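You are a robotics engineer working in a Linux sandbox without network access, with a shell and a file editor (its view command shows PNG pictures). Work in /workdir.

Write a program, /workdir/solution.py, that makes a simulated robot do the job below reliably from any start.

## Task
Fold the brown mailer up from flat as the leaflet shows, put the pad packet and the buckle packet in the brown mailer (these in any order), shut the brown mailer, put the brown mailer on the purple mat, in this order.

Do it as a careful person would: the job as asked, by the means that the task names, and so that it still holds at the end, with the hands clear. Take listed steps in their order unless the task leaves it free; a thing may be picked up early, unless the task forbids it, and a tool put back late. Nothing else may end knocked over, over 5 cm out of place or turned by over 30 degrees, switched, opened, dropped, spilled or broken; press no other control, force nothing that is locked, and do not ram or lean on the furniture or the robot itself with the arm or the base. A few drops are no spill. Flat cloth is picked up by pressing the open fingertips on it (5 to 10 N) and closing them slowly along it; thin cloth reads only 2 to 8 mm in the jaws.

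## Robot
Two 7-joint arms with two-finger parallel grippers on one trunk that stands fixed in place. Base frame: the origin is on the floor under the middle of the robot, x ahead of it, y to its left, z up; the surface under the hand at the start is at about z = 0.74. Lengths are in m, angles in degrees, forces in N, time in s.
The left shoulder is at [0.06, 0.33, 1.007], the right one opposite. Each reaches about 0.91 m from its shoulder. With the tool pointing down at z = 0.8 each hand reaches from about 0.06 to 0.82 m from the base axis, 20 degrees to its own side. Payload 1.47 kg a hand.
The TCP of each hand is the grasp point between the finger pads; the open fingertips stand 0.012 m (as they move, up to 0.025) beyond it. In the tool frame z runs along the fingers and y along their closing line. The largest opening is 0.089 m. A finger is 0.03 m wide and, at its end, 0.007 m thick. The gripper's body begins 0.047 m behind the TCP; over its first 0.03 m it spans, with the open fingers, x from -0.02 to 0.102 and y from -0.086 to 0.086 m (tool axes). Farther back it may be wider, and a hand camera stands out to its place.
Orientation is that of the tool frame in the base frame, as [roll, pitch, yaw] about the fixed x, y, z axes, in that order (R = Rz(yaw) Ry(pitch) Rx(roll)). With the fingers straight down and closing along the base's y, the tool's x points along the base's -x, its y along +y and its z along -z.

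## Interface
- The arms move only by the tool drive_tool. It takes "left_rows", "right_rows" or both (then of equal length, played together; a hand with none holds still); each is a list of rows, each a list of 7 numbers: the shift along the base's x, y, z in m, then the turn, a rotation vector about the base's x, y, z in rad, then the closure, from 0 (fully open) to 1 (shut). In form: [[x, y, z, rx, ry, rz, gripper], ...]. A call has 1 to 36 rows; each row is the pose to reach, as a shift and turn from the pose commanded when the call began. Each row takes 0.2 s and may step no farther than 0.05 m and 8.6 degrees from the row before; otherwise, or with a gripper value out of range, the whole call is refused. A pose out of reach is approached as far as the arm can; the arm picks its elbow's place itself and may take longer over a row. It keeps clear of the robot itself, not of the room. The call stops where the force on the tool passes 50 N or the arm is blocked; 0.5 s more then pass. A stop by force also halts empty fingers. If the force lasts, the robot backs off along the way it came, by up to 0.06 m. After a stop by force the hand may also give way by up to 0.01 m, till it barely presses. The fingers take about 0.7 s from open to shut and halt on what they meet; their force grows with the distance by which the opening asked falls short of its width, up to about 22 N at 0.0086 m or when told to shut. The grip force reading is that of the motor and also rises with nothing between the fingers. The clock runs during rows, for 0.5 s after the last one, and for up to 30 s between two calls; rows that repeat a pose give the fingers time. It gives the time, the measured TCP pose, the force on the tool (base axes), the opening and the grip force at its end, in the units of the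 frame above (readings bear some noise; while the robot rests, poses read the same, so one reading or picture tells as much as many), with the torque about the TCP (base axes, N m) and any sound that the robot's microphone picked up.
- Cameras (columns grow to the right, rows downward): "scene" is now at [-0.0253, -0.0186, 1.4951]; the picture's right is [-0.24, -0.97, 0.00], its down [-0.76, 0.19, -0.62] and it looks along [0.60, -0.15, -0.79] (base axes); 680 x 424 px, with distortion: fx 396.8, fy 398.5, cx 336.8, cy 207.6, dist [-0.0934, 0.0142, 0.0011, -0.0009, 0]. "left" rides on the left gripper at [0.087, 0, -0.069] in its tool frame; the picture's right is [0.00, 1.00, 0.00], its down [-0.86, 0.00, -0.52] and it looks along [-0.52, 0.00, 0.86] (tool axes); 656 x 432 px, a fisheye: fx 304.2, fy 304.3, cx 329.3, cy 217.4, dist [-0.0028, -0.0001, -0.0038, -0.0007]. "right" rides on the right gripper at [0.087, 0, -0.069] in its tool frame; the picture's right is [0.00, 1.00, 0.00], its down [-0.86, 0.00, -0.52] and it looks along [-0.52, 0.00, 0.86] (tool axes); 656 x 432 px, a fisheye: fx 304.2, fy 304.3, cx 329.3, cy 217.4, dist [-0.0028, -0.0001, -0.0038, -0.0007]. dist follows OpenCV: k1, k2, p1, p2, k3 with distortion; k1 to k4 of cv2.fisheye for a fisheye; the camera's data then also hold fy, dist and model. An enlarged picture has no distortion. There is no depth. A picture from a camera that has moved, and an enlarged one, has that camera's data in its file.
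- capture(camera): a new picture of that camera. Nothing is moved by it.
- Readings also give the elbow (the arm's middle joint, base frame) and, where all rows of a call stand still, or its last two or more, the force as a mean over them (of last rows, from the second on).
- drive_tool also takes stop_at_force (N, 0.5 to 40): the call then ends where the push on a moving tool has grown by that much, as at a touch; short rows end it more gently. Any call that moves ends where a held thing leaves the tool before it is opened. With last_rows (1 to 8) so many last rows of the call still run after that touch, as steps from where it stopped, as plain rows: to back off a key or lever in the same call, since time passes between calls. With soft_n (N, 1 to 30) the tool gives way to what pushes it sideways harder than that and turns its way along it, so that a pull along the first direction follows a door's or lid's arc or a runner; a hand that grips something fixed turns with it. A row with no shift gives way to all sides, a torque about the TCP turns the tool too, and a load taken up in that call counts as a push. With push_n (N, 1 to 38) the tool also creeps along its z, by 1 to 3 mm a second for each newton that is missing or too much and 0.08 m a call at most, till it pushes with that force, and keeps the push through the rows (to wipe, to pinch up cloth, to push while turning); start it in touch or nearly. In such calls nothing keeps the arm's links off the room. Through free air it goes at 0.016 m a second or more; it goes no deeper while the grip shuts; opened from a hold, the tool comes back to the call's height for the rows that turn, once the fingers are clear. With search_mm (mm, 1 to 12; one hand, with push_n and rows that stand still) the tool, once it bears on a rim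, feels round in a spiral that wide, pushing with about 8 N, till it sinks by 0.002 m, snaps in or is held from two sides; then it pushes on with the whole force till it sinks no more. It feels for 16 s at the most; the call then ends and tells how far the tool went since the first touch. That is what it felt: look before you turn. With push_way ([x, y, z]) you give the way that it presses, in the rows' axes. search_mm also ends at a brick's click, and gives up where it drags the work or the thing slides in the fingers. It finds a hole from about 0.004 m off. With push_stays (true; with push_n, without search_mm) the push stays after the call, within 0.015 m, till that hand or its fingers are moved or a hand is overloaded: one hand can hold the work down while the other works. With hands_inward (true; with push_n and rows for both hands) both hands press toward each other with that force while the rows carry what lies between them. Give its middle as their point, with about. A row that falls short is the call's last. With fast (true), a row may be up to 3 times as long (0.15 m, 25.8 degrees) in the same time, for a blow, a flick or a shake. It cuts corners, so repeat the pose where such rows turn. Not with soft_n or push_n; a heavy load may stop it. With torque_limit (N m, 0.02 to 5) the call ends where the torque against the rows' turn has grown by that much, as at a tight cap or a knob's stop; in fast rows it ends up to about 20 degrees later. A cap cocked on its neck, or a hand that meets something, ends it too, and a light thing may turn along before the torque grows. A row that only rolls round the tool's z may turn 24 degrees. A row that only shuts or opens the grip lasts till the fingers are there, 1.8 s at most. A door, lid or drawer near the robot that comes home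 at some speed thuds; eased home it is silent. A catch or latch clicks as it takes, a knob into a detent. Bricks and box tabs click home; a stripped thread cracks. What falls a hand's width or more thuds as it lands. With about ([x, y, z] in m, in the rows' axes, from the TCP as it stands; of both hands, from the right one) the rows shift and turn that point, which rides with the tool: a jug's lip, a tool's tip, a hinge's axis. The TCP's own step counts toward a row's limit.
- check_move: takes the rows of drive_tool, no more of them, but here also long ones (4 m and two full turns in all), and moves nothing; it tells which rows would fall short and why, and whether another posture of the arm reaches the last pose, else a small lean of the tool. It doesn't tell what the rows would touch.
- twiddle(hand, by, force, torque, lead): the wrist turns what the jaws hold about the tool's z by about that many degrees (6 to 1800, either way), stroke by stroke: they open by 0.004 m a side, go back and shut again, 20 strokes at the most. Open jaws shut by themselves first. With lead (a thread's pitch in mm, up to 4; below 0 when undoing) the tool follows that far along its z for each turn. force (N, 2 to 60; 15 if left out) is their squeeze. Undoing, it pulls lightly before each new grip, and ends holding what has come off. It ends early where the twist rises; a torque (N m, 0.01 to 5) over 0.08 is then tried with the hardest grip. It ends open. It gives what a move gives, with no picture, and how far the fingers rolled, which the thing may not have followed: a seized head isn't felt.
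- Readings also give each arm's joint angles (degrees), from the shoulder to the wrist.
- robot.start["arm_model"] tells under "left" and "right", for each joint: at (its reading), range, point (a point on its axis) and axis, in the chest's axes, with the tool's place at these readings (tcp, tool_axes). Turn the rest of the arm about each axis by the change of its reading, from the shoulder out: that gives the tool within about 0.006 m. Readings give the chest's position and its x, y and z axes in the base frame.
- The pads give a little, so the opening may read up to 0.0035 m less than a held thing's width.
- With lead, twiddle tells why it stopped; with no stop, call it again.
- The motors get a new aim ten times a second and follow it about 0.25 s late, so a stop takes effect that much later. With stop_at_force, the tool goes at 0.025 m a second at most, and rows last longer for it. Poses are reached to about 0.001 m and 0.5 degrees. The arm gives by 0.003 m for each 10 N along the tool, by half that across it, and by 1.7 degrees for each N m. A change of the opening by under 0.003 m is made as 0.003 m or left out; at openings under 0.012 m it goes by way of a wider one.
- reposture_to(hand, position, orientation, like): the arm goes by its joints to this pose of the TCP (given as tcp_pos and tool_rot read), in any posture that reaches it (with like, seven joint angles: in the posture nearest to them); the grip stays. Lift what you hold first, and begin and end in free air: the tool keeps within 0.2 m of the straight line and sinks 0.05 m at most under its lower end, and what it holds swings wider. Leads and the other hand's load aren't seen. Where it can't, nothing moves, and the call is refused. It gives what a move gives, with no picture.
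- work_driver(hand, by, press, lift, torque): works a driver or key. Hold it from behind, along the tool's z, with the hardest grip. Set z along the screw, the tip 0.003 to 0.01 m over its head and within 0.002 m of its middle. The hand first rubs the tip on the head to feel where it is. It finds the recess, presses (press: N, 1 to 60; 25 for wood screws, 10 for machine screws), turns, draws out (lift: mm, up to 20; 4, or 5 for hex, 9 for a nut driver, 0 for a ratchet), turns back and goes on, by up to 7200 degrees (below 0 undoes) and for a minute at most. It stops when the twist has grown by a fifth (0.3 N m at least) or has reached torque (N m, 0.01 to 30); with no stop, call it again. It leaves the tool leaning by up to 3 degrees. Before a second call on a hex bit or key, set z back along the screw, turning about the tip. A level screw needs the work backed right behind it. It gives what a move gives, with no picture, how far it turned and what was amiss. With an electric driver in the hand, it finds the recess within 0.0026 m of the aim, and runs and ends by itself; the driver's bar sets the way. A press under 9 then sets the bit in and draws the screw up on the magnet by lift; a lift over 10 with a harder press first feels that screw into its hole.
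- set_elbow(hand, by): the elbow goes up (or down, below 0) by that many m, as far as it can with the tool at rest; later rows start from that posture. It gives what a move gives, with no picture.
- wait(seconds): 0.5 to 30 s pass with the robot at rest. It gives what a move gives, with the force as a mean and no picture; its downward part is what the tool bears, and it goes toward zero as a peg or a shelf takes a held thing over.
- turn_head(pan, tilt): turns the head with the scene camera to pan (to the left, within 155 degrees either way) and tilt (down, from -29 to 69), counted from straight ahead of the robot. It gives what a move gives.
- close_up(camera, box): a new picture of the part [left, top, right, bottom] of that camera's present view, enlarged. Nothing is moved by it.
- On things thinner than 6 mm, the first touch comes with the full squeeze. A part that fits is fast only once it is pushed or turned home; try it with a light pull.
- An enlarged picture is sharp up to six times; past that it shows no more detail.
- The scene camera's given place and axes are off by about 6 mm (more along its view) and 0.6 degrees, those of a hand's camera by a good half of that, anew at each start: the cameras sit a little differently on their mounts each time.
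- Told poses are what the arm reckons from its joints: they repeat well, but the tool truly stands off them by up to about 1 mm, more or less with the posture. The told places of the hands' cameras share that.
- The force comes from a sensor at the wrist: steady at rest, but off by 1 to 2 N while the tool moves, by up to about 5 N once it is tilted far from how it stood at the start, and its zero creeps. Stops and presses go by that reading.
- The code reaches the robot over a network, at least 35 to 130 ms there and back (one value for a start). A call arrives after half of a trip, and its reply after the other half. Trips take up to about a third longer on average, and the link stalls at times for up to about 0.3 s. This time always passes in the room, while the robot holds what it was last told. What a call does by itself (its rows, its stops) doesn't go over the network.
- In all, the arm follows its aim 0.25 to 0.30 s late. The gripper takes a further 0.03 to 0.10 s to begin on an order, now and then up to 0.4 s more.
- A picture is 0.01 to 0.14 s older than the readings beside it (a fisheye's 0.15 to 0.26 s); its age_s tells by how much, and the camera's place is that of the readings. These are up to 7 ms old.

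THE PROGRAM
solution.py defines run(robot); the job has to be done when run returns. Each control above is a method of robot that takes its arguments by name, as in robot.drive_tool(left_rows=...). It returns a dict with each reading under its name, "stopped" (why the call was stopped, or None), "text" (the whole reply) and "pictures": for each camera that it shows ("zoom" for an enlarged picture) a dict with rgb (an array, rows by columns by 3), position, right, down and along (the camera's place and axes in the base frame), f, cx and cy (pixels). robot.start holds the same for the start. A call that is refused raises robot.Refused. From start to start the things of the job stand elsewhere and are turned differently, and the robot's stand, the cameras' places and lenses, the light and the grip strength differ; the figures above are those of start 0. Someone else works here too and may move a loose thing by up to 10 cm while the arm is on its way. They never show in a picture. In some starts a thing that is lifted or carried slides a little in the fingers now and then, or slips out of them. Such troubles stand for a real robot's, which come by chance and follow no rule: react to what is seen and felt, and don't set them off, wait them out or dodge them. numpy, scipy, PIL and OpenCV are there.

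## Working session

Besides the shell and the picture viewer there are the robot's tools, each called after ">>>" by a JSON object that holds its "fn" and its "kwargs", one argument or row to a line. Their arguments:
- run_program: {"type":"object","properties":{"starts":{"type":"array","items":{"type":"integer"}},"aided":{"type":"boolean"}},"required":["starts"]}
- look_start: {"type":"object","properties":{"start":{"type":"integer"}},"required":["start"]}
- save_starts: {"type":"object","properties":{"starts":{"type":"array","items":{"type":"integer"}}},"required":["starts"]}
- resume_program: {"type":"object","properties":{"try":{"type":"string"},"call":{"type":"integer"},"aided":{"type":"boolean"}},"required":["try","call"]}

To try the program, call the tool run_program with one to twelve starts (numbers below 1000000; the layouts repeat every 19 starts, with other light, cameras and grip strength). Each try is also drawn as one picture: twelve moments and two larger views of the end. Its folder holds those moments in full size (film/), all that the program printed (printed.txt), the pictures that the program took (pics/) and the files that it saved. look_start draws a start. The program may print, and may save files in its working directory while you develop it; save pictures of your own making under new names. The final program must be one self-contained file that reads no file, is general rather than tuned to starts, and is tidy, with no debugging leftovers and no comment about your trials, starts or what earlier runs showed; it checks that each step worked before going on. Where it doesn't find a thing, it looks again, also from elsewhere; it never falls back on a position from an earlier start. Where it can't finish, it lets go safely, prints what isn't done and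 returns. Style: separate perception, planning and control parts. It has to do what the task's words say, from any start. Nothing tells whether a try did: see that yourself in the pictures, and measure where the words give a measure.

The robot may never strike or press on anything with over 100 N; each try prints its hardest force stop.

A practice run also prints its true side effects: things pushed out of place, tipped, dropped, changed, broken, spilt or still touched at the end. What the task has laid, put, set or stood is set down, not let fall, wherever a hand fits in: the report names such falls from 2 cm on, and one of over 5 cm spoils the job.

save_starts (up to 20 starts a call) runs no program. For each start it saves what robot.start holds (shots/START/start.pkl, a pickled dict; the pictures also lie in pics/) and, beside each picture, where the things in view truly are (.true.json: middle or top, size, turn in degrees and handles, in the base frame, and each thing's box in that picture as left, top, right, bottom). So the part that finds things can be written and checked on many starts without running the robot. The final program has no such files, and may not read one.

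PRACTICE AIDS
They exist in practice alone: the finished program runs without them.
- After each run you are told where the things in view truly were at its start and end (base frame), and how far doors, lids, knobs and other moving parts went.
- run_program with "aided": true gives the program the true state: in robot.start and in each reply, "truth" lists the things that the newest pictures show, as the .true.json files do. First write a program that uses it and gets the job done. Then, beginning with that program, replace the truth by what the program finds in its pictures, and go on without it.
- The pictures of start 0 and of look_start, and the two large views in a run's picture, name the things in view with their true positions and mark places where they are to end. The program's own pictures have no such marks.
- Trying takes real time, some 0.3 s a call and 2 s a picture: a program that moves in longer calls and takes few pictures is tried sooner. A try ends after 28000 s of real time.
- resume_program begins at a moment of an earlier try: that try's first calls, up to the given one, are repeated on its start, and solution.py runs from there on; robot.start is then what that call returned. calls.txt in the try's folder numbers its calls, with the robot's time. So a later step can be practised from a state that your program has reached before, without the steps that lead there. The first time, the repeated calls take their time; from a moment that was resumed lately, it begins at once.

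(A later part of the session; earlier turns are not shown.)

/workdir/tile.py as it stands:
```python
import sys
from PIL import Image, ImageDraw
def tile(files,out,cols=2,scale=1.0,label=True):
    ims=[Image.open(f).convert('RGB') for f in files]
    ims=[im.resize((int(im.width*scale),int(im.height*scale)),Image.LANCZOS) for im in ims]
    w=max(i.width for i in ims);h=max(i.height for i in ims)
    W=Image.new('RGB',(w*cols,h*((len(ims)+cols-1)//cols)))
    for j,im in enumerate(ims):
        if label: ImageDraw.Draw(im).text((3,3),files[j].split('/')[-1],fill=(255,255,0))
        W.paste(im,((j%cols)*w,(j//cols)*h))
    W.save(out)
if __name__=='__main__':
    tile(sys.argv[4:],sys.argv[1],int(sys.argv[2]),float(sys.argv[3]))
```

>>> {"fn": "run_program", "kwargs": {
  "starts": [10,8,0,9],
  "aided": true
}}

```text
start 10: the program ran to its end; ended at 456 s after 215 calls; force stops 1, the hardest at 72 N; side effects: spares box right side is still touched; spares box left side is still touched; picture: runs/051_start10/film.png
truly, at the start (base frame, m): brown mailer middle [0.483, 0.019, 0.741], turned -103.0 degrees; pad packet middle [0.728, 0.32, 0.748], turned -75.0 degrees; brown mailer inside top [0.486, 0.018, 0.743], turned -103.0 degrees; buckle packet middle [0.71, 0.427, 0.748], turned -177.0 degrees; purple mat top [0.57, -0.35, 0.742], turned -90.0 degrees; brown mailer right wall top middle [0.449, -0.126, 0.741], turned to -0.0 degrees (shut 90.0, open 0.0); brown mailer right outer wall middle [0.456, -0.095, 0.741], turned to -0.0 degrees (shut 90.0, open 0.0); brown mailer right inner wall middle [0.441, -0.156, 0.741], turned to -0.0 degrees (shut 90.0, open 0.0); brown mailer right front ear middle [0.382, -0.068,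 0.741], turned to -0.0 degrees (shut 90.0, open 0.0); brown mailer right back ear middle [0.535, -0.104, 0.741], turned to 0.0 degrees (shut 90.0, open 0.0); brown mailer front wall middle [0.405, 0.037, 0.741], turned to 0.0 degrees (shut 90.0, open 0.0); brown mailer back wall middle [0.561, 0.0, 0.741], turned to -0.0 degrees (shut 90.0, open 0.0); brown mailer right lid wing middle [0.615, -0.113, 0.741], turned to 0.0 degrees (shut 90.0, open 0.0); lamp box middle [0.46, 0.771, 0.761], turned -3.0 degrees; brown mailer lid middle [0.637, -0.017, 0.741], turned to -0.0 degrees (shut 90.0, open 0.0); pad box middle [0.46, 0.859, 0.756], turned -2.0 degrees
truly, at the end (base frame, m): brown mailer middle [0.381, -0.224, 0.818], turned -25.0 degrees; pad packet middle [0.728, 0.32, 0.748], turned -75.0 degrees; brown mailer inside top [0.384, -0.223, 0.815], turned -25.0 degrees; buckle packet middle [0.71, 0.427, 0.748], turned -177.0 degrees; purple mat top [0.57, -0.35, 0.742], turned -90.0 degrees; brown mailer left front ear middle [0.309, -0.165, 0.81], turned to 91.6 degrees (shut 90.0, open 0.0); brown mailer right front ear middle [0.446, -0.23, 0.887], turned to 88.1 degrees (shut 90.0, open 0.0); brown mailer left outer wall middle [0.296, -0.166, 0.77], turned to 33.1 degrees (shut 90.0, open 0.0); brown mailer left inner wall middle [0.308, -0.129, 0.774], turned to 63.9 degrees (shut 90.0, open 0.0); brown mailer left wall top middle [0.283, -0.14, 0.761], turned to 44.8 degrees (shut 90.0, open 0.0); brown mailer right outer wall middle [0.473, -0.241, 0.869], turned to 57.8 degrees (shut 90.0, open 0.0); brown mailer right wall top middle [0.495, -0.221, 0.879], turned to 38.3 degrees (shut 90.0, open 0.0); brown mailer right inner wall middle [0.476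, -0.202, 0.868], turned to 70.8 degrees (shut 90.0, open 0.0); brown mailer left back ear middle [0.336, -0.169, 0.759], turned to 91.5 degrees (shut 90.0, open 0.0); brown mailer right back ear middle [0.473, -0.234, 0.836], turned to 88.3 degrees (shut 90.0, open 0.0); brown mailer front wall middle [0.367, -0.196, 0.868], turned to 89.9 degrees (shut 90.0, open 0.0)
truly, parts that move: brown mailer right wall top turns from 90 (shut) to 0 (open) degrees: -0 at the start, -0 to 71.1 on the way, 38.3 at the end; brown mailer right outer wall turns from 90 (shut) to 0 (open) degrees: -0 at the start, -0 to 90.4 on the way, 57.8 at the end; brown mailer right inner wall turns from 90 (shut) to 0 (open) degrees: -0 at the start, -0 to 121.2 on the way, 70.8 at the end; brown mailer right front ear turns from 90 (shut) to 0 (open) degrees: -0 at the start, -56.2 to 163 on the way, 88.1 at the end; brown mailer right back ear turns from 90 (shut) to 0 (open) degrees: 0 at the start, -46.8 to 158.7 on the way, 88.3 at the end; brown mailer front wall turns from 90 (shut) to 0 (open) degrees: 0 at the start, 0 to 154.3 on the way, 89.9 at the end; brown mailer back wall turns from 90 (shut) to 0 (open) degrees: -0 at the start, -0 to 153.9 on the way, 89.6 at the end; brown mailer right lid wing turns from 90 (shut) to 0 (open) degrees: 0 at the start, 0 to 2.4 on the way, 0.3 at the end

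start 8: the program ran to its end; ended at 69 s after 32 calls; force stops 0; side effects: none; picture: runs/051_start8/film.png
truly, at the start (base frame, m): brown mailer middle [0.43, -0.156, 0.742], turned -60.0 degrees; pad packet middle [0.345, 0.15, 0.748], turned 4.0 degrees; brown mailer inside top [0.434, -0.154, 0.743], turned -60.0 degrees; buckle packet middle [0.55, 0.197, 0.748], turned -36.0 degrees; purple mat top [0.47, -0.45, 0.742], turned -90.0 degrees; brown mailer right inner wall middle [0.52, -0.311, 0.743], turned to 0.0 degrees (shut 90.0, open 0.0); brown mailer right wall top middle [0.505, -0.285, 0.743], turned to 0.0 degrees (shut 90.0, open 0.0); brown mailer right outer wall middle [0.489, -0.257, 0.742], turned to 1.1 degrees (shut 90.0, open 0.0); brown mailer right front ear middle [0.416, -0.288, 0.742], turned to -0.0 degrees (shut 90.0, open 0.0); brown mailer left lid wing middle [0.518, 0.008, 0.742], turned to 0.0 degrees (shut 90.0, open 0.0); brown mailer left back ear middle [0.444, -0.024, 0.742], turned to 0.0 degrees (shut 90.0, open 0.0); brown mailer right back ear middle [0.552, -0.209, 0.742], turned to -0.0 degrees (shut 90.0, open 0.0); brown mailer left inner wall middle [0.34, 0.0, 0.742], turned to 0.0 degrees (shut 90.0, open 0.0); brown mailer left wall top middle [0.355, -0.027, 0.742], turned to 0.0 degrees (shut 90.0, open 0.0); brown mailer left outer wall middle [0.371, -0.055, 0.742], turned to 0.0 degrees (shut 90.0, open 0.0); brown mailer lid middle [0.567, -0.076, 0.742], turned to -0.0 degrees (shut 90.0, open 0.0)
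truly, at the end (base frame, m): brown mailer middle [0.43, -0.156, 0.742], turned -60.0 degrees; pad packet middle [0.345, 0.15, 0.748], turned 4.0 degrees; brown mailer inside top [0.434, -0.154, 0.743], turned -60.0 degrees; buckle packet middle [0.55, 0.197, 0.748], turned -36.0 degrees; purple mat top [0.47, -0.45, 0.742], turned -90.0 degrees; brown mailer left inner wall middle [0.34, 0.0, 0.742], turned to 0.0 degrees (shut 90.0, open 0.0); brown mailer right front ear middle [0.416, -0.288, 0.742], turned to -0.0 degrees (shut 90.0, open 0.0); brown mailer right outer wall middle [0.489, -0.257, 0.742], turned to 1.1 degrees (shut 90.0, open 0.0); brown mailer right wall top middle [0.505, -0.285, 0.743], turned to 0.0 degrees (shut 90.0, open 0.0); brown mailer front wall middle [0.361, -0.196, 0.742], turned to -0.0 degrees (shut 90.0, open 0.0); brown mailer right inner wall middle [0.52, -0.311, 0.743], turned to 0.0 degrees (shut 90.0, open 0.0); brown mailer left wall top middle [0.355, -0.027, 0.742], turned to 0.0 degrees (shut 90.0, open 0.0); brown mailer right back ear middle [0.552, -0.209, 0.742], turned to -0.0 degrees (shut 90.0, open 0.0); brown mailer back wall middle [0.499, -0.116, 0.742], turned to -0.0 degrees (shut 90.0, open 0.0); brown mailer left outer wall middle [0.371, -0.055, 0.742], turned to 0.0 degrees (shut 90.0, open 0.0); brown mailer left back ear middle [0.444, -0.024, 0.742], turned to 0.0 degrees (shut 90.0, open 0.0)
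truly, parts that move: brown mailer right inner wall turns from 90 (shut) to 0 (open) degrees: 0 at the start, 0 to 0 on the way, 0 at the end; brown mailer right wall top turns from 90 (shut) to 0 (open) degrees: 0 at the start, 0 to 0 on the way, 0 at the end; brown mailer right outer wall turns from 90 (shut) to 0 (open) degrees: 1.1 at the start, 1.1 to 1.1 on the way, 1.1 at the end; brown mailer right front ear turns from 90 (shut) to 0 (open) degrees: -0 at the start, -0 to -0 on the way, -0 at the end; brown mailer left lid wing turns from 90 (shut) to 0 (open) degrees: 0 at the start, 0 to 0 on the way, 0 at the end; brown mailer left back ear turns from 90 (shut) to 0 (open) degrees: 0 at the start, 0 to 0 on the way, 0 at the end; brown mailer right back ear turns from 90 (shut) to 0 (open) degrees: -0 at the start, -0 to -0 on the way, -0 at the end; brown mailer left inner wall turns from 90 (shut) to 0 (open) degrees: 0 at the start, 0 to 0 on the way, 0 at the end

start 0: the program ran to its end; ended at 356 s after 174 calls; force stops 0; side effects: none; picture: runs/051_start0/film.png
truly, at the start (base frame, m): brown mailer middle [0.697, -0.086, 0.741], turned 92.0 degrees; pad packet middle [0.518, 0.122, 0.748], turned -80.0 degrees; brown mailer inside top [0.693, -0.086, 0.743], turned 92.0 degrees; buckle packet middle [0.478, 0.209, 0.748], turned -5.0 degrees; purple mat top [0.62, -0.45, 0.742], turned -90.0 degrees; brown mailer right lid wing middle [0.535, 0.006, 0.741], turned to 0.0 degrees (shut 90.0, open 0.0); brown mailer left lid wing middle [0.542, -0.189, 0.741], turned to 0.0 degrees (shut 90.0, open 0.0); brown mailer right back ear middle [0.615, 0.019, 0.741], turned to 0.0 degrees (shut 90.0, open 0.0);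 brown mailer tuck flap middle [0.464, -0.094, 0.741], turned to -0.0 degrees (shut 90.0, open 0.0); brown mailer lid middle [0.539, -0.091, 0.741], turned to -0.0 degrees (shut 90.0, open 0.0); brown mailer left back ear middle [0.623, -0.196, 0.741], turned to 0.0 degrees (shut 90.0, open 0.0); brown mailer right inner wall middle [0.691, 0.094, 0.741], turned to -0.0 degrees (shut 90.0, open 0.0); brown mailer right wall top middle [0.692, 0.063, 0.741], turned to -0.0 degrees (shut 90.0, open 0.0); brown mailer right outer wall middle [0.693, 0.031, 0.741], turned to -0.0 degrees (shut 90.0, open 0.0); brown mailer back wall middle [0.617, -0.089, 0.741], turned to -0.0 degrees (shut 90.0, open 0.0); brown mailer left wall top middle [0.703, -0.235, 0.741], turned to -0.0 degrees (shut 90.0, open 0.0)
truly, at the end (base frame, m): brown mailer middle [0.471, 0.0, 0.749], turned -87.0 degrees; pad packet middle [0.581, 0.286, 0.748], turned -82.0 degrees; brown mailer inside top [0.475, 0.0, 0.75], turned -87.0 degrees; buckle packet middle [0.447, 0.273, 0.748], turned -5.0 degrees; purple mat top [0.62, -0.45, 0.742], turned -90.0 degrees; brown mailer left inner wall middle [0.463, 0.18, 0.749], turned to 0.4 degrees (shut 90.0, open 0.0); brown mailer right inner wall middle [0.479, -0.18, 0.749], turned to -0.0 degrees (shut 90.0, open 0.0); brown mailer left wall top middle [0.464, 0.149, 0.749], turned to -0.4 degrees (shut 90.0, open 0.0); brown mailer right front ear middle [0.416, -0.107, 0.784], turned to -31.8 degrees (shut 90.0, open 0.0); brown mailer left front ear middle [0.407, 0.101, 0.784], turned to -31.8 degrees (shut 90.0, open 0.0); brown mailer right wall top middle [0.478, -0.149, 0.749], turned to 0.0 degrees (shut 90.0, open 0.0); brown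 mailer left outer wall middle [0.466, 0.117, 0.749], turned to -0.0 degrees (shut 90.0, open 0.0); brown mailer right outer wall middle [0.476, -0.117, 0.749], turned to 0.0 degrees (shut 90.0, open 0.0); brown mailer left back ear middle [0.544, 0.111, 0.742], turned to 0.7 degrees (shut 90.0, open 0.0); brown mailer right back ear middle [0.554, -0.104, 0.742], turned to 1.0 degrees (shut 90.0, open 0.0); brown mailer front wall middle [0.424, -0.002, 0.784], turned to 89.3 degrees (shut 90.0, open 0.0)
truly, parts that move: brown mailer right lid wing turns from 90 (shut) to 0 (open) degrees: 0 at the start, -0.2 to 1 on the way, -0.2 at the end; brown mailer left lid wing turns from 90 (shut) to 0 (open) degrees: 0 at the start, 0 to 0.5 on the way, 0.4 at the end; brown mailer right back ear turns from 90 (shut) to 0 (open) degrees: 0 at the start, 0 to 1.1 on the way, 1 at the end; brown mailer tuck flap turns from 90 (shut) to 0 (open) degrees: -0 at the start, -0 to -0 on the way, 0 at the end; brown mailer lid turns from 90 (shut) to 0 (open) degrees: -0 at the start, -1.6 to 14.2 on the way, -1.1 at the end; brown mailer left back ear turns from 90 (shut) to 0 (open) degrees: 0 at the start, 0 to 0.8 on the way, 0.7 at the end; brown mailer right inner wall turns from 90 (shut) to 0 (open) degrees: -0 at the start, -0 to -0 on the way, -0 at the end; brown mailer right wall top turns from 90 (shut) to 0 (open) degrees: -0 at the start, -0 to 0.1 on the way, 0 at the end

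start 9: the program ran to its end; ended at 57 s after 32 calls; force stops 2, the hardest at 50 N; side effects: spares box is still touched; spares box front is still touched; spares box back is still touched; picture: runs/051_start9/film.png
truly, at the start (base frame, m): brown mailer middle [0.458, -0.076, 0.741], turned -19.0 degrees; pad packet middle [0.355, 0.307, 0.748], turned 22.0 degrees; brown mailer inside top [0.46, -0.072, 0.743], turned -19.0 degrees; buckle packet middle [0.64, 0.28, 0.748], turned 134.0 degrees; purple mat top [0.47, -0.35, 0.742], turned -90.0 degrees; brown mailer left lid wing middle [0.418, 0.106, 0.741], turned to 0.0 degrees (shut 90.0, open 0.0); brown mailer front wall middle [0.432, -0.151, 0.741], turned to 0.0 degrees (shut 90.0, open 0.0); brown mailer tuck flap middle [0.535, 0.144, 0.741], turned to -0.0 degrees (shut 90.0, open 0.0); brown mailer lid middle [0.51, 0.074, 0.741], turned to -0.0 degrees (shut 90.0, open 0.0); brown mailer left front ear middle [0.331, -0.115, 0.741], turned to -0.0 degrees (shut 90.0, open 0.0); brown mailer right front ear middle [0.534, -0.186, 0.741], turned to -0.0 degrees (shut 90.0, open 0.0); brown mailer left back ear middle [0.383, 0.034, 0.741], turned to 0.0 degrees (shut 90.0, open 0.0); brown mailer back wall middle [0.485, 0.0, 0.741], turned to -0.0 degrees (shut 90.0, open 0.0); brown mailer left outer wall middle [0.348, -0.038, 0.741], turned to -0.0 degrees (shut 90.0, open 0.0); brown mailer right outer wall middle [0.569, -0.115, 0.741], turned to -0.0 degrees (shut 90.0, open 0.0); brown mailer left wall top middle [0.318, -0.027, 0.741], turned to -0.0 degrees (shut 90.0, open 0.0)
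truly, at the end (base frame, m): brown mailer middle [0.418, -0.004, 0.741], turned -68.0 degrees; pad packet middle [0.355, 0.307, 0.748], turned 22.0 degrees; brown mailer inside top [0.422, -0.003, 0.743], turned -68.0 degrees; buckle packet middle [0.64, 0.28, 0.748], turned 134.0 degrees; purple mat top [0.47, -0.35, 0.742], turned -90.0 degrees; brown mailer front wall middle [0.345, -0.035, 0.742], turned to 0.0 degrees (shut 90.0, open 0.0); brown mailer left back ear middle [0.45, 0.125, 0.742], turned to 1.4 degrees (shut 90.0, open 0.0); brown mailer right front ear middle [0.386, -0.134, 0.742], turned to 1.2 degrees (shut 90.0, open 0.0); brown mailer left outer wall middle [0.374, 0.104, 0.742], turned to 0.2 degrees (shut 90.0, open 0.0); brown mailer back wall middle [0.492, 0.026, 0.741], turned to 0.0 degrees (shut 90.0, open 0.0); brown mailer right outer wall middle [0.463, -0.113, 0.742], turned to 0.3 degrees (shut 90.0, open 0.0); brown mailer left wall top middle [0.362, 0.133, 0.742], turned to -0.0 degrees (shut 90.0, open 0.0); brown mailer right wall top middle [0.475, -0.142, 0.742], turned to -0.0 degrees (shut 90.0, open 0.0); brown mailer left lid wing middle [0.528, 0.146, 0.742], turned to 0.5 degrees (shut 90.0, open 0.0); brown mailer left inner wall middle [0.35, 0.162, 0.742], turned to 0.0 degrees (shut 90.0, open 0.0); brown mailer left front ear middle [0.305, 0.065, 0.742], turned to 0.6 degrees (shut 90.0, open 0.0)
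truly, parts that move: brown mailer left lid wing turns from 90 (shut) to 0 (open) degrees: 0 at the start, 0 to 0.5 on the way, 0.5 at the end; brown mailer front wall turns from 90 (shut) to 0 (open) degrees: 0 at the start, 0 to 0 on the way, 0 at the end; brown mailer tuck flap turns from 90 (shut) to 0 (open) degrees: -0 at the start, -0 to -0 on the way, 0 at the end; brown mailer lid turns from 90 (shut) to 0 (open) degrees: -0 at the start, -0 to 0.1 on the way, 0 at the end; brown mailer left front ear turns from 90 (shut) to 0 (open) degrees: -0 at the start, -0 to 0.6 on the way, 0.6 at the end; brown mailer right front ear turns from 90 (shut) to 0 (open) degrees: -0 at the start, -0 to 1.2 on the way, 1.2 at the end; brown mailer left back ear turns from 90 (shut) to 0 (open) degrees: 0 at the start, 0 to 1.4 on the way, 1.4 at the end; brown mailer back wall turns from 90 (shut) to 0 (open) degrees: -0 at the start, -0 to -0 on the way, 0 at the end
```

```bash
cd /workdir; for d in runs/051*; do echo $d; cut -c1-220 $d/log.txt; done
```

```text
runs/051_start0
#0 t=0 real=0 lay the blank out
  #4 find 88.3,700.4,-177.6 err 2.3,3.3,0.2
  #36 find 88.4,700.1,-177.6 err 2.4,2.9,0.1
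  #38 find 12.4,631.6,-175.4 err -13.2,-11.6,1.1
  #40 find -18.0,594.9,-174.6 err 2.0,1.3,1.1
  #42 find -23.3,604.8,-147.1 err -4.3,1.6,13.0
  #44 find -37.2,606.9,-125.0 err -9.6,-1.1,-10.9
  #46 find -51.9,589.6,-112.3 err 2.3,0.8,-3.3
  #48 find -29.4,579.7,-95.4 err 2.0,0.9,1.6
  #50 find -33.0,579.8,-81.2 err -3.4,0.8,5.5
  #52 find -35.2,574.4,-66.5 err -8.2,-2.0,-2.9
  #54 find -26.8,557.8,-49.8 err -10.6,-9.0,1.8
  #56 find -18.4,543.4,-29.8 err 2.8,-0.0,-4.3
  #58 find 2.0,536.2,-17.5 err 3.0,0.2,-0.6
  #60 find 0.4,534.3,-10.3 err 2.8,0.7,1.6
  #62 find -0.2,478.5,-6.5 err 2.8,0.3,2.4
  #64 find 2.1,477.6,-0.8 err 3.1,0.4,4.0
  #66 find 2.3,476.3,2.8 err 3.9,-0.1,5.7
  #68 find 4.5,476.0,5.6 err 4.9,-0.2,6.8
  #80 calib True err 0.7,-0.8,0.8
#80 t=155 real=391 fold the front wall up
  #82 track err 0.7,-1.0,0.8
  #88 track err 0.7,-0.6,0.7
  #102 ['lift', 'let_go'] ['stopped in row 4 (left hand): the held thing left the tool; the commanded pose is now the measured one']
  #106 read 90 {'fron': 90, 'LFE': -32, 'RFE': -32}
#106 t=208 real=522 fold the back wall up
  #108 track err 0.4,-0.8,0.6
  #114 track err 0.6,-0.8,0.6
  #135 ['lift', 'let_go'] ['stopped in row 4 (left hand): the held thing left the tool; the commanded pose is now the measured one']
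  #139 read 0 {'back': 7, 'LBE': 1, 'RBE': 1}
  #139 read 60 {'fron': 90}
  #139 HITCH the back wall does not stand
  #141 track err 0.8,6.2,0.2
  #147 track err 0.9,-0.8,0.3
  #152 ['crack', 'fold_back'] ['stopped in row 3 (right hand): the held thing left the tool; the commanded pose is now the measured one']
  #170 ['lift', 'let_go'] ['stopped in row 3 (left hand): the held thing left the tool; the commanded pose is now the measured one']
  #174 read 0 {'back': 9, 'LBE': 1, 'RBE': 1}
  #174 read 100 {'fron': 89}
  #174 HITCH the back wall does not stand
GIVEUP the back wall does not stand
runs/051_start10
#0 t=0 real=0 lay the blank out
  #4 find -24.1,492.7,-13.5 err -5.3,10.1,-0.2
  #11 find -24.1,492.4,-13.5 err -5.3,9.8,-0.2
  #13 find 0.6,488.3,-3.7 err -5.4,9.7,1.3
  #15 find -6.4,485.5,0.7 err -6.0,9.3,2.7
  #17 find -5.1,484.6,2.8 err -5.1,9.0,3.4
  #29 calib True err 0.7,-0.2,0.0
#29 t=50 real=115 fold the front wall up
  #31 track err 0.7,-0.3,0.0
  #37 track err 0.7,-0.1,-0.0
  #51 ['lift', 'let_go'] ['stopped in row 4 (left hand): the held thing left the tool; the commanded pose is now the measured one']
  #55 read 93 {'fron': 89, 'LFE': -28, 'RFE': -28}
#55 t=105 real=238 fold the back wall up
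  #57 track err 1.0,-0.3,0.5
  #63 track err 0.5,-0.7,0.5
  #85 ['lift', 'let_go'] ['stopped in row 4 (left hand): the held thing left the tool; the commanded pose is now the measured one']
  #89 read 0 {'back': 7, 'LBE': 0, 'RBE': 0}
  #89 read 60 {'fron': 88}
  #89 HITCH the back wall does not stand
  #91 track err 1.6,6.8,0.3
  #97 track err 0.7,-0.6,0.3
  #119 ['lift', 'let_go'] ['stopped in row 4 (left hand): the held thing left the tool; the commanded pose is now the measured one']
  #123 read 92 {'back': 88, 'LBE': -21, 'RBE': -21}
  #123 read 72 {'fron': 80}
#123 t=258 real=599 fold the right ears in
  #125 track err 0.7,-0.5,-0.0
  #131 track err 0.6,-0.5,-0.0
  #139 read 76 {'back': 75}
  #139 read 82 {'fron': 81}
  #139 read 92 {'RBE': 90}
  #139 read 96 {'RFE': 94}
#139 t=292 real=663 roll the right wall over
  #140 read flat {'RW': 0, 'RC': 0, 'RL': 0}
  #141 track err 0.7,-0.3,-0.0
#157 t=334 real=744 fold the left ears in
  #158 track err 0.2,-0.1,-0.2
  #166 read 80 {'back': 80}
  #166 read 82 {'fron': 81}
  #166 read 96 {'LBE': 93}
  #166 read 100 {'LFE': 95}
#166 t=362 real=810 roll the left wall over
  #167 read flat {'LW': 0, 'LC': 0, 'LL': 0}
  #168 track err 0.9,-0.4,-0.4
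#184 t=406 real=917 lock the left wall
  #185 read sprung {'LW': 50, 'LC': 45, 'LL': 61}
  #186 track err 1.5,-0.6,-0.2
  #193 track err 1.6,-0.6,-0.3
#202 t=433 real=994 lock the right wall
  #206 read cracked {'RW': 52, 'RC': 39, 'RL': 71}
  #208 TRACK FAIL err -110.2,83.4,-15.2
  #209 HITCH the wall is not between the fingers
  #212 read sprung {'RW': 51, 'RC': 39, 'RL': 71}
  #214 TRACK FAIL err -75.4,37.0,-21.7
  #215 ['hold_wall', 'hold_for'] ['stopped in row 10 (left hand): the force on the tool passed its limit at 72 N (the readings are from after the stop); the commanded pose is now the measured one']
  #215 HITCH stopped in row 10 (left hand): the force on the tool passed its limit at 72 N (the readings are from after the stop); the commanded pose is now the measured one
GIVEUP stopped in row 10 (left hand): the force on the tool passed its limit at 72 N (the readings are from after the stop); the commanded pose is now the measured one
runs/051_start8
#0 t=0 real=0 lay the blank out
  #4 find 152.9,417.0,29.7 err -3.1,-13.0,-0.2
  #10 HITCH the pad packet is not where it was
  #18 HITCH the pad packet is not where it was
  #25 HITCH the pad packet is not where it was
  #32 HITCH the pad packet is not where it was
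GIVEUP the pad packet is not where it was
runs/051_start9
#0 t=0 real=0 lay the blank out
  #4 find 84.6,460.0,71.2 err 8.6,1.8,0.5
  #11 find 84.9,460.7,71.0 err 8.9,2.5,0.3
  #13 find 41.6,425.1,72.1 err 9.4,2.1,0.4
  #15 find 27.3,433.4,48.6 err 8.9,1.8,-2.8
  #16 ['drag', 'lay_out'] ['stopped in row 16 (left hand): the force on the tool passed its limit at 50 N (the readings are from after the stop); the commanded pose is now the measured one']
  #16 HITCH stopped in row 16 (left hand): the force on the tool passed its limit at 50 N (the readings are from after the stop); the commanded pose is now the measured one
  #24 find 20.7,427.3,35.9 err 8.7,1.5,-4.6
  #31 find 20.1,427.9,36.0 err 8.1,2.1,0.5
  #32 ['drag', 'lay_out'] ['stopped in row 13 (left hand): the force on the tool passed its limit at 50 N (the readings are from after the stop); the commanded pose is now the measured one']
  #32 HITCH stopped in row 13 (left hand): the force on the tool passed its limit at 50 N (the readings are from after the stop); the commanded pose is now the measured one
GIVEUP stopped in row 13 (left hand): the force on the tool passed its limit at 50 N (the readings are from after the stop); the commanded pose is now the measured one
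```

```bash
cd /workdir; cat > mv.sh <<'E'
#!/bin/bash
# mv.sh run from to [noJ]
awk -v a=$2 -v b=$3 '{n=substr($1,2)+0} n>=a&&n<=b' /workdir/runs/$1/moves.txt | if [ -n "$4" ]; then cat; else sed 's/ J[-0-9,]*//g'; fi | cut -c1-260
E
chmod +x mv.sh; ./mv.sh 051_start9 8 16 J; ./mv.sh 051_start9 28 32 J; echo; ./mv.sh 051_start0 39 45 J;  ./mv.sh 051_start0 63 79 J; ls runs/051_start9/film; python3 tile.py pics/t.png 2 1.0 $(ls runs/051_start9/film/* | tail -2)
```

```text
#8 repose<drag l -47.1,469.8,101.4 g88.8 F0.5,0.3,0.1 J-34,30,70,123,-32,46,-90 | 
#9 repose<drag r 196.3,467.8,100.7 g88.8 F0.0,0.0,-0.1 J-72,24,88,136,-24,43,-112 | 
#10 drag<lay_out l 2.3,470.2,30.4 g0.0 F0.4,0.5,0.1 J-17,39,57,118,-40,41,-81 r 146.3,468.1,30.6 g0.0 F-0.4,0.0,-0.1 J-46,28,65,135,-32,34,-102 | 
#12 drag<lay_out l -51.9,419.0,30.0 g0.0 F0.6,0.3,-0.2 J-32,29,65,135,-37,34,-84 r 93.3,421.0,30.5 g0.0 F0.2,-0.2,-0.2 J-40,24,68,140,-31,31,-93 |  box 32.2,423.0,71.9
#14 drag<lay_out l -54.6,456.2,30.5 g0.0 F0.4,0.6,0.1 J-29,33,61,128,-37,36,-87 r 60.3,368.9,30.2 g0.0 F-0.1,-0.2,-0.2 J-39,20,74,145,-29,27,-86 |  box 18.4,431.6,48.2
#16 drag<lay_out l -65.9,424.7,4.4 g0.0 F-0.4,-1.8,4.7 J-29,31,59,135,-41,30,-84 r 72.4,397.7,3.9 g0.0 F0.5,0.3,2.4 J-30,25,60,141,-37,26,-85 |  box 9.2,426.2,34.8
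#28 repose<drag l -110.8,401.6,101.2 g24.7 F0.2,0.8,0.0 J-74,25,104,142,-26,43,-96 | 
#29 repose<drag r 113.5,474.0,100.9 g24.7 F-0.3,-0.1,0.1 J-53,27,80,129,-27,46,-100 | 
#30 drag<lay_out l -59.4,400.7,31.4 g0.0 F0.6,0.4,-0.3 J-32,22,66,139,-28,30,-90 r 64.2,474.2,30.3 g0.0 F-0.4,-0.2,-0.1 J-29,35,60,125,-37,38,-90 | 
#32 drag<lay_out l -68.4,432.2,4.3 g0.0 F-0.2,1.0,0.9 J-25,29,55,134,-35,29,-89 r 67.4,383.6,4.4 g0.0 F-0.1,0.2,0.1 J-31,26,62,143,-40,25,-81 |  box 4.4,418.4,22.4

#39 drag<lay_out l -79.7,589.5,30.5 g0.0 F-0.1,0.4,0.2 J-22,43,50,108,-38,38,-98 r 64.1,585.9,30.5 g0.0 F-0.1,0.1,-0.1 J-17,45,49,102,-35,46,-99 |  box -20.0,593.6,-174.9
#41 drag<lay_out l -76.7,532.0,31.0 g0.0 F-0.1,0.3,0.2 J-25,39,54,115,-36,42,-96 r 37.3,619.6,30.7 g0.0 F0.2,-0.2,-0.3 J-11,50,46,92,-35,48,-100 |  box -24.7,603.6,-147.4
#43 drag<lay_out l -84.6,520.2,30.3 g0.0 F0.2,0.5,0.2 J-28,36,55,121,-37,37,-95 r 29.8,608.3,30.0 g0.0 F-0.1,0.1,-0.2 J-10,50,46,93,-35,49,-98 |  box -39.0,606.2,-125.2
#45 drag<lay_out l -88.8,486.6,30.3 g0.0 F-0.4,0.5,0.3 J-33,30,58,131,-38,29,-91 r 25.8,574.3,30.5 g0.0 F-0.1,-0.1,-0.1 J-11,46,48,100,-34,48,-96 |  box -54.2,588.8,-112.5
#63 drag<lay_out l -70.8,474.0,30.8 g0.0 F0.0,0.4,0.4 J-30,34,60,126,-37,38,-90 r 72.4,492.5,30.5 g0.0 F-0.2,0.0,-0.2 J-25,32,54,123,-32,37,-96 |  box -1.0,477.2,-1.1
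#65 drag<lay_out l -71.8,477.6,30.8 g0.0 F0.0,0.2,0.3 J-30,34,60,126,-37,38,-91 r 71.6,489.3,30.8 g0.0 F0.1,0.1,0.0 J-26,32,55,124,-32,37,-95 |  box -1.0,476.1,2.2
#67 drag<lay_out l -70.7,479.1,30.6 g0.0 F0.0,0.3,0.4 J-30,35,60,125,-38,38,-90 r 73.3,487.6,29.9 g0.0 F0.0,-0.1,-0.1 J-26,32,55,124,-32,37,-95 |  box 1.1,475.9,5.1
#69 repose<calibrate l -139.5,0.4,120.6 g0.0 F0.8,0.1,0.4 J-52,22,81,126,-27,54,-112 | 
#70 repose<calibrate r 139.2,0.5,120.2 g0.0 F-0.2,0.0,-0.2 J-54,21,82,126,-26,54,-109 | 
#71 calibrate<lay_out l -139.9,0.6,120.0 g0.0 F0.3,0.2,0.0 J-52,22,81,125,-27,54,-112 r 140.5,-0.5,120.2 g0.0 F-0.1,0.1,0.0 J-54,21,83,126,-26,54,-110 | 
#74 calibrate<lay_out l -139.2,114.5,119.5 g0.0 F-0.2,0.3,-0.2 J-9,27,34,100,-17,58,40 r 140.0,115.2,119.3 g0.0 F-0.1,-0.5,-0.2 J-11,26,35,102,-17,57,42 | 
#75 calibrate<lay_out l -139.7,125.6,120.1 g0.0 F0.4,0.1,0.1 J-6,28,31,97,-16,59,54 r 140.3,125.5,119.7 g0.0 F0.0,-0.1,0.1 J-8,27,32,99,-16,58,56 | 
#78 repose<stand_aside l -248.3,-41.5,170.3 g0.0 F0.3,0.4,0.1 J-84,53,111,132,-49,79,-98 | 
#79 repose<stand_aside r 251.5,-30.9,170.5 g0.0 F0.0,0.0,0.1 J-84,53,111,132,-49,79,-98 | 
00_0s.png
01_7s.png
02_9s.png
03_9s.png
04_15s.png
05_26s.png
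06_31s.png
07_44s.png
08_47s.png
09_47s.png
10_53s.png
11_57s.png
```

View /workdir/pics/t.png

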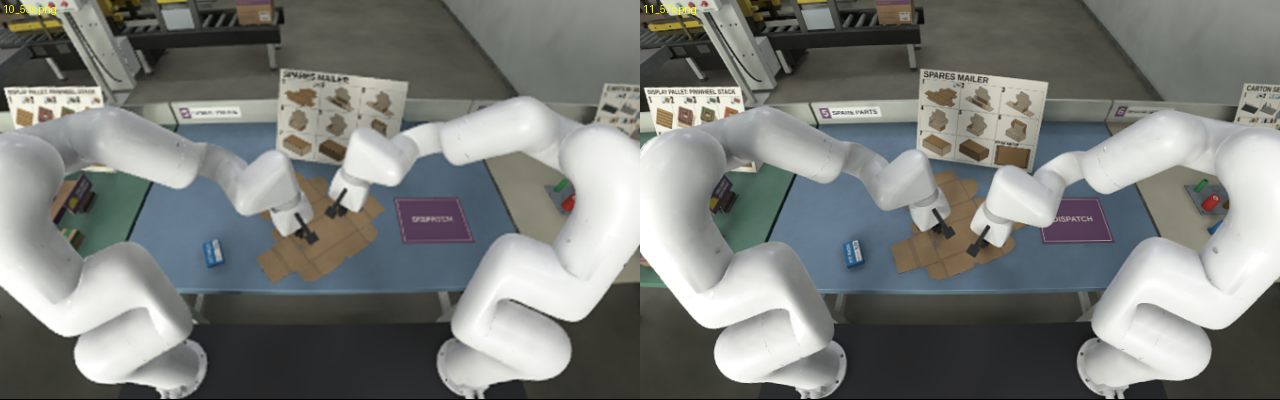

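```bash
cd /workdir; ./mv.sh 051_start10 56 86; echo; ./mv.sh 051_start10 98 120;  echo; ./mv.sh 051_start0 115 132
```

```text
#56 repose<hold_down l -79.7,-18.2,133.1 g30.0 F-0.2,0.0,-0.4 | 
#58 hold_down<fold_back l -10.1,-7.9,83.4 g0.0 F-0.3,-0.1,0.1 | 
#59 press<hold_down l -9.4,-8.2,6.3 g0.0 F-0.8,-1.3,3.6 | 
#60 press<hold_down l -9.4,-8.1,5.0 g0.0 F0.6,-0.4,10.6 | 
#61 press<hold_down l -9.4,-8.1,4.6 g0.0 F-3.7,-3.6,19.1 | 
#62 press<hold_down l -9.4,-8.1,4.6 g0.0 F-1.2,-1.0,18.9 | 
#64 repose<fold_back r 145.2,133.2,104.0 g60.0 F0.3,0.3,-0.1 | 
#65 crack<fold_back r 85.3,173.3,11.6 g60.0 F-0.1,0.5,0.1 | 
#66 crack<fold_back r 85.6,165.5,3.1 g60.7 F-0.6,4.6,0.4 | 
#67 crack<fold_back r 85.5,164.5,3.4 g61.2 F-1.1,5.3,1.4 | 
#68 crack<fold_back r 86.9,160.8,27.4 g61.2 F-0.4,5.6,0.0 | back=6 lid=5
#69 crack<fold_back r 87.6,154.1,51.0 g61.2 F0.2,5.0,0.3 | back=13 lid=11
#70 crack<fold_back r 88.6,143.2,72.7 g61.2 F0.4,5.4,1.1 | back=21 lid=14 box 1.0,478.4,2.9
#71 crack<fold_back r 89.7,129.5,92.7 g61.6 F0.2,6.3,2.5 | back=30
#72 crack<fold_back r 85.1,171.7,24.6 g60.0 F0.0,0.6,-0.1 | back=10 lid=0
#73 fold_back r 91.2,7.7,132.1 g60.0 F0.2,0.6,-0.1 | back=7
#74 fold_back r 98.3,165.2,136.1 g60.0 F0.3,0.3,-0.3 | 
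#75 lift<fold_back l -9.7,-10.0,90.7 g0.0 F-0.3,0.2,-0.1 |  tilt 7
#76 fold_back l -170.4,0.6,93.3 g69.6 F-0.4,0.3,0.2 |  tilt 7
#77 press<fold_back l -169.8,0.6,12.4 g70.8 F-0.6,-1.9,11.2 | 
#78 press<fold_back l -169.7,0.3,12.1 g72.0 F0.6,-0.6,20.7 | 
#79 press<fold_back l -169.3,0.4,11.6 g73.2 F-1.5,-2.0,26.5 | 
#80 press<fold_back l -169.4,0.0,11.6 g72.5 F0.3,-0.2,24.7 | 
#81 crease<fold_back r 10.4,3.3,5.7 g0.0 F0.1,0.2,-0.1 | 
#82 wait<crease  | 
#83 crease<fold_back r 189.3,99.7,154.2 g0.0 F0.4,0.4,0.3 | 
#84 repose<stand_aside r 244.6,-57.3,169.9 g0.0 F0.2,0.2,0.1 | 
#85 lift<let_go l -169.3,-0.9,68.9 g69.6 F-0.1,0.0,-0.2 |  tilt 7
#86 lift<let_go l -169.3,-0.5,85.0 g69.6 F-0.1,0.1,-0.3 |  tilt 7

#98 repose<fold_back r 144.4,134.0,103.6 g0.0 F0.3,0.3,0.1 | 
#99 crack<fold_back r 85.7,173.8,11.9 g60.0 F0.2,0.0,0.1 | 
#100 crack<fold_back r 85.4,165.3,3.7 g60.7 F-0.5,3.5,0.9 | back=4 lid=-2
#101 crack<fold_back r 86.2,164.1,3.6 g61.2 F-0.7,4.8,1.3 | 
#102 crack<fold_back r 86.6,160.9,28.1 g60.7 F0.2,4.2,0.5 | back=12 lid=0
#103 crack<fold_back r 87.4,153.3,51.2 g60.7 F0.4,4.2,0.6 | back=19 lid=5
#104 crack<fold_back r 87.9,142.4,72.2 g61.2 F0.2,4.6,1.3 | back=26 lid=9 RWg=2
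#105 crack<fold_back r 89.6,128.3,90.2 g60.7 F0.6,4.1,1.3 | back=34 lid=11
#106 crack<fold_back r 85.2,172.5,25.2 g60.0 F0.3,0.4,0.2 | back=12 lid=1
#107 fold_back r 91.8,10.6,134.0 g61.2 F0.6,4.7,2.4 | back=88 lid=9 LWg=-5 box 1.3,476.7,1.1
#108 fold_back r 98.0,165.7,136.0 g60.0 F0.3,0.0,-0.1 | back=38 lid=1
#109 lift<fold_back l -9.8,-8.4,89.4 g0.0 F-0.3,0.1,-0.2 | LWg=-1
#110 fold_back l -170.7,-0.2,92.9 g70.3 F0.0,0.2,0.1 | 
#111 press<fold_back l -169.9,0.4,11.9 g71.2 F-1.5,-2.6,13.0 | 
#112 press<fold_back l -169.9,0.0,11.9 g71.2 F2.5,0.3,21.1 | 
#113 press<fold_back l -169.7,0.0,11.8 g72.7 F-0.9,-1.6,26.9 | 
#114 press<fold_back l -169.7,-0.1,11.8 g72.5 F0.5,-1.0,25.5 | 
#115 crease<fold_back r 8.2,12.7,24.8 g0.0 F5.3,3.6,30.5 | back=145 LBE=-16 RBE=-16 box 1.3,471.5,0.0
#116 wait<crease  | fron=82 back=154 lid=-3 LBE=-47 RWg=0 RBE=-47
#117 crease<fold_back r 189.8,99.2,155.6 g0.0 F0.3,0.4,-0.2 | fron=80 back=88 LBE=-21 RBE=-21
#118 repose<stand_aside r 246.1,-50.8,170.1 g0.0 F0.3,0.4,-0.1 | lid=2
#119 lift<let_go l -169.5,-1.6,77.8 g69.6 F-0.3,0.2,-0.1 | 
#120 lift<let_go l -169.5,-1.7,84.2 g69.6 F-0.1,0.0,0.1 | 

#115 repose<fold_back r 145.4,133.7,103.8 g59.8 F0.0,-0.2,0.2 | 
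#116 crack<fold_back r 85.2,173.7,11.8 g59.8 F-0.1,0.2,0.3 | 
#117 crack<fold_back r 85.8,166.0,3.7 g61.2 F-1.0,4.1,1.2 | 
#118 crack<fold_back r 85.4,164.1,3.7 g61.2 F-1.2,4.9,1.3 | 
#119 crack<fold_back r 86.6,161.2,27.8 g61.2 F-0.4,4.6,0.0 | back=6 lid=5 box 1.0,476.0,4.5
#120 crack<fold_back r 88.4,153.6,51.1 g61.2 F1.1,4.6,-0.1 | back=13 lid=11
#121 crack<fold_back r 89.0,143.0,72.7 g61.6 F0.8,5.2,0.9 | back=20 lid=13
#122 crack<fold_back r 89.9,129.2,92.5 g61.6 F0.1,5.5,2.5 | back=30
#123 crack<fold_back r 85.1,171.8,24.4 g59.8 F-0.3,0.0,0.1 | back=10 lid=0
#124 fold_back r 91.2,8.4,132.4 g59.8 F0.0,-0.1,0.0 | back=7
#125 fold_back r 98.4,165.1,135.9 g59.8 F0.1,-0.2,-0.3 | 
#126 lift<fold_back l -8.9,-10.5,90.3 g0.0 F-0.3,1.5,0.4 |  tilt 6
#127 fold_back l -169.5,-0.1,93.1 g69.6 F-0.3,1.5,0.4 |  tilt 6
#128 press<fold_back l -169.6,0.1,11.8 g70.7 F-1.1,-0.3,9.9 | 
#129 press<fold_back l -169.4,0.2,11.6 g72.4 F2.1,0.4,20.7 | 
#130 press<fold_back l -169.3,-0.2,11.4 g73.5 F-0.3,-0.1,25.5 | 
#131 crease<fold_back r 10.0,3.4,5.7 g0.0 F-0.4,-0.2,0.5 | 
#132 wait<crease  | 
```

```bash
cd /workdir; grep -n "^def crack" -A22 dev/st.py; grep -n "^class Flap" -A18 dev/st.py dev/lib.py | cut -d- -f3-; sed -n 62,76p dev/st.py
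```

```text
15:def crack(b,hand,f,push,pre,up,ramp=0):
16-    S,L=f.edge,f.L; it=push*.9
17-    b.go(**{hand:[S(L+5,0,50),S(L+5,0,8)]})
18-    b.go(**{hand:[S(L+5,0,2),S(L+5,0,-1.5),S(L+5,0,-1.5),S(L,0,-1.5),S(L-it,0,-1.5),S(L-it,0,-1.5)]},step=8); b.show(hand,'edge',1)
19-    d=np.clip((push+1-b.force(hand)@f.e0)/1.5,-2,4); it+=d
20-    b.go(**{hand:[S(L-it,0,-1.5)]*2+[S(L-it,pre*t) for t in (.15,.3,.45,.6,.8,1,1,1,1,1,1,.7,.5,.3)]+[S(L-it/2,pre*.15),S(L+3,pre*.1),S(L+3,0,-1.5)]}); b.state('pre')
21-    a0=0; path=[S(L,0,-1.5)]+[S(L-it,0,-1.5)]*2
22-    for a1 in np.linspace(0,up,5)[1:]:
23-        path+=[S(L-it-ramp*t/4,a0+(a1-a0)*t) for t in (.25,.5,.75,1)]; it+=ramp/4
24-        b.go(**{hand:path}); path=[]; a0=a1
25-        N=b.force(hand)@(f.e0*cosd(a1)+Z*sind(a1)); b.state('a %.0f it %.1f N %.1f'%(a1,it,N))
26-        if N<1: return False
27-        it+=np.clip((push-N)/2,-1.5,2.5)
28-    b.go(**{hand:[S(L-it*k,up*j) for k,j in ((1,1),(1,1),(.9,.8),(.8,.6),(.6,.45),(.3,.3),(0,.25))]+[S(L+5,up*.2)]},step=10); b.state('cracked')
29-    return True
30-def front(b):
31-    fly(b,right=Pose((140,-60,140),aim(0),60),left=Pose((-50,25,120),aim(-23,157,52),30))
32-    hold(b,'left',Pose((12,24,3),aim(-23,157,52),30),30); b.true_frame()
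33-    assert crack(b,'right',Flap((29,-51.5,1.5),-Y,57,X),10,12,40); b.true_frame()
34-    f=Flap((64,-51.5,1.5),-Y,57,X); S=f.tip
35-    b.go(right=[S(62,2)]+[f.carry(a,6+a/30,6*cosd(a)) for a in range(8,90,8)]); b.show('right'); b.state()
36-    b.go(right=[S(47,a) for a in range(100,165,8)]); b.show('right'); b.state()
37-    b.call('wait',seconds=4); b.show('right'); b.show('left'); b.state()
dev/st.py:6:class Flap:
    """free edge of a panel: hinge point h, outward way e0, length L, edge direction u (toward the camera side)"""
    def __init__(s,h,e0,L,u,gap=60,lean=7,follow=0): s.follow=follow; s.h,s.e0,s.L,s.u,s.gap,s.lean=np.array(h,float),e0,L,np.array(u,float),gap,lean
    def R(s,a,k=0):
        x=rot(np.cross(s.e0,Z),a)@s.u; z=-Z*cosd(s.lean-k*a)-s.e0*sind(s.lean-k*a); z=z-x*(x@z); z/=np.linalg.norm(z)
        return np.stack([x,np.cross(z,x),z],1)
    def tip(s,r,a,dz=0): return pad(arc(s.h,s.e0,r,a)+Z*dz,s.R(a),s.gap,-s.e0)
    def edge(s,r,a,dz=0): return pad(arc(s.h,s.e0,r,a)+Z*dz,s.R(a,s.follow),s.gap,-s.e0)
    def carry(s,a,d,it): return pad(arc(s.h,s.e0,s.L,a)+s.R(a)[:,2]*d-s.e0*it,s.R(a),s.gap,-s.e0)
def crack(b,hand,f,push,pre,up,ramp=0):
    S,L=f.edge,f.L; it=push*.9
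    b.go(**{hand:[S(L+5,0,50),S(L+5,0,8)]})
    b.go(**{hand:[S(L+5,0,2),S(L+5,0,-1.5),S(L+5,0,-1.5),S(L,0,-1.5),S(L-it,0,-1.5),S(L-it,0,-1.5)]},step=8); b.show(hand,'edge',1)
    d=np.clip((push+1-b.force(hand)@f.e0)/1.5,-2,4); it+=d
    b.go(**{hand:[S(L-it,0,-1.5)]*2+[S(L-it,pre*t) for t in (.15,.3,.45,.6,.8,1,1,1,1,1,1,.7,.5,.3)]+[S(L-it/2,pre*.15),S(L+3,pre*.1),S(L+3,0,-1.5)]}); b.state('pre')
    a0=0; path=[S(L,0,-1.5)]+[S(L-it,0,-1.5)]*2
    for a1 in np.linspace(0,up,5)[1:]:
        path+=[S(L-it-ramp*t/4,a0+(a1-a0)*t) for t in (.25,.5,.75,1)]; it+=ramp/4
        b.go(**{hand:path}); path=[]; a0=a1
    hold(b,'left',Pose((-170,0,3),aim(0,180,40),70),25); b.true_frame()
def back2(b,a0=36,end=175):
    def P(a,r,x,R=aim(0,0,15)): return against((x,51.5,1.5),Y,Z,R,r,a)
    b.go(right=[P(a0,190,98),P(a0-6,160,98),P(a0+9,134,98)]+[P(a,132,98) for a in range(a0+19,126,10)]); b.show('right',J=1); b.state()
    R=aim(0,90,12); x=10
    b.go(right=[P(126,110,50,R),P(128,50,x,R)],step=20); b.show('right',J=1); b.state()
    b.go(right=[P(a,48,x,R) for a in list(range(136,end,6))+[end]]); b.show('right'); b.state()
    b.call('wait',seconds=4); b.show('right'); b.state(); b.snap()
    b.go(right=[P(128,50,x,R),P(126,110,50,R)]+[P(a,132,98) for a in (120,110,100,90,80)]+[P(76,180,110)]); b.state('rel'); b.snap()
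MIRROR=np.diag([-1.,1,1])
def mirror(q,s): return q if s>0 else Pose(MIRROR@q.p,MIRROR@q.R@np.diag([1.,-1,1]),q.gap)
def ear_pose(t,a,r=None,z=20):
    R=aim(-108,np.interp(a,(0,90),(5,-38)),np.interp(a,(0,90),(46,40))) if t>0 else aim(-100,np.interp(a,(0,90),(-35,-15)),35)
    if r is None: r=np.interp(a,(0,80,120,170),(38,30,28,36))
    return against((84.9,51.5*t,z),X,-t*Y,R,r,a)
```

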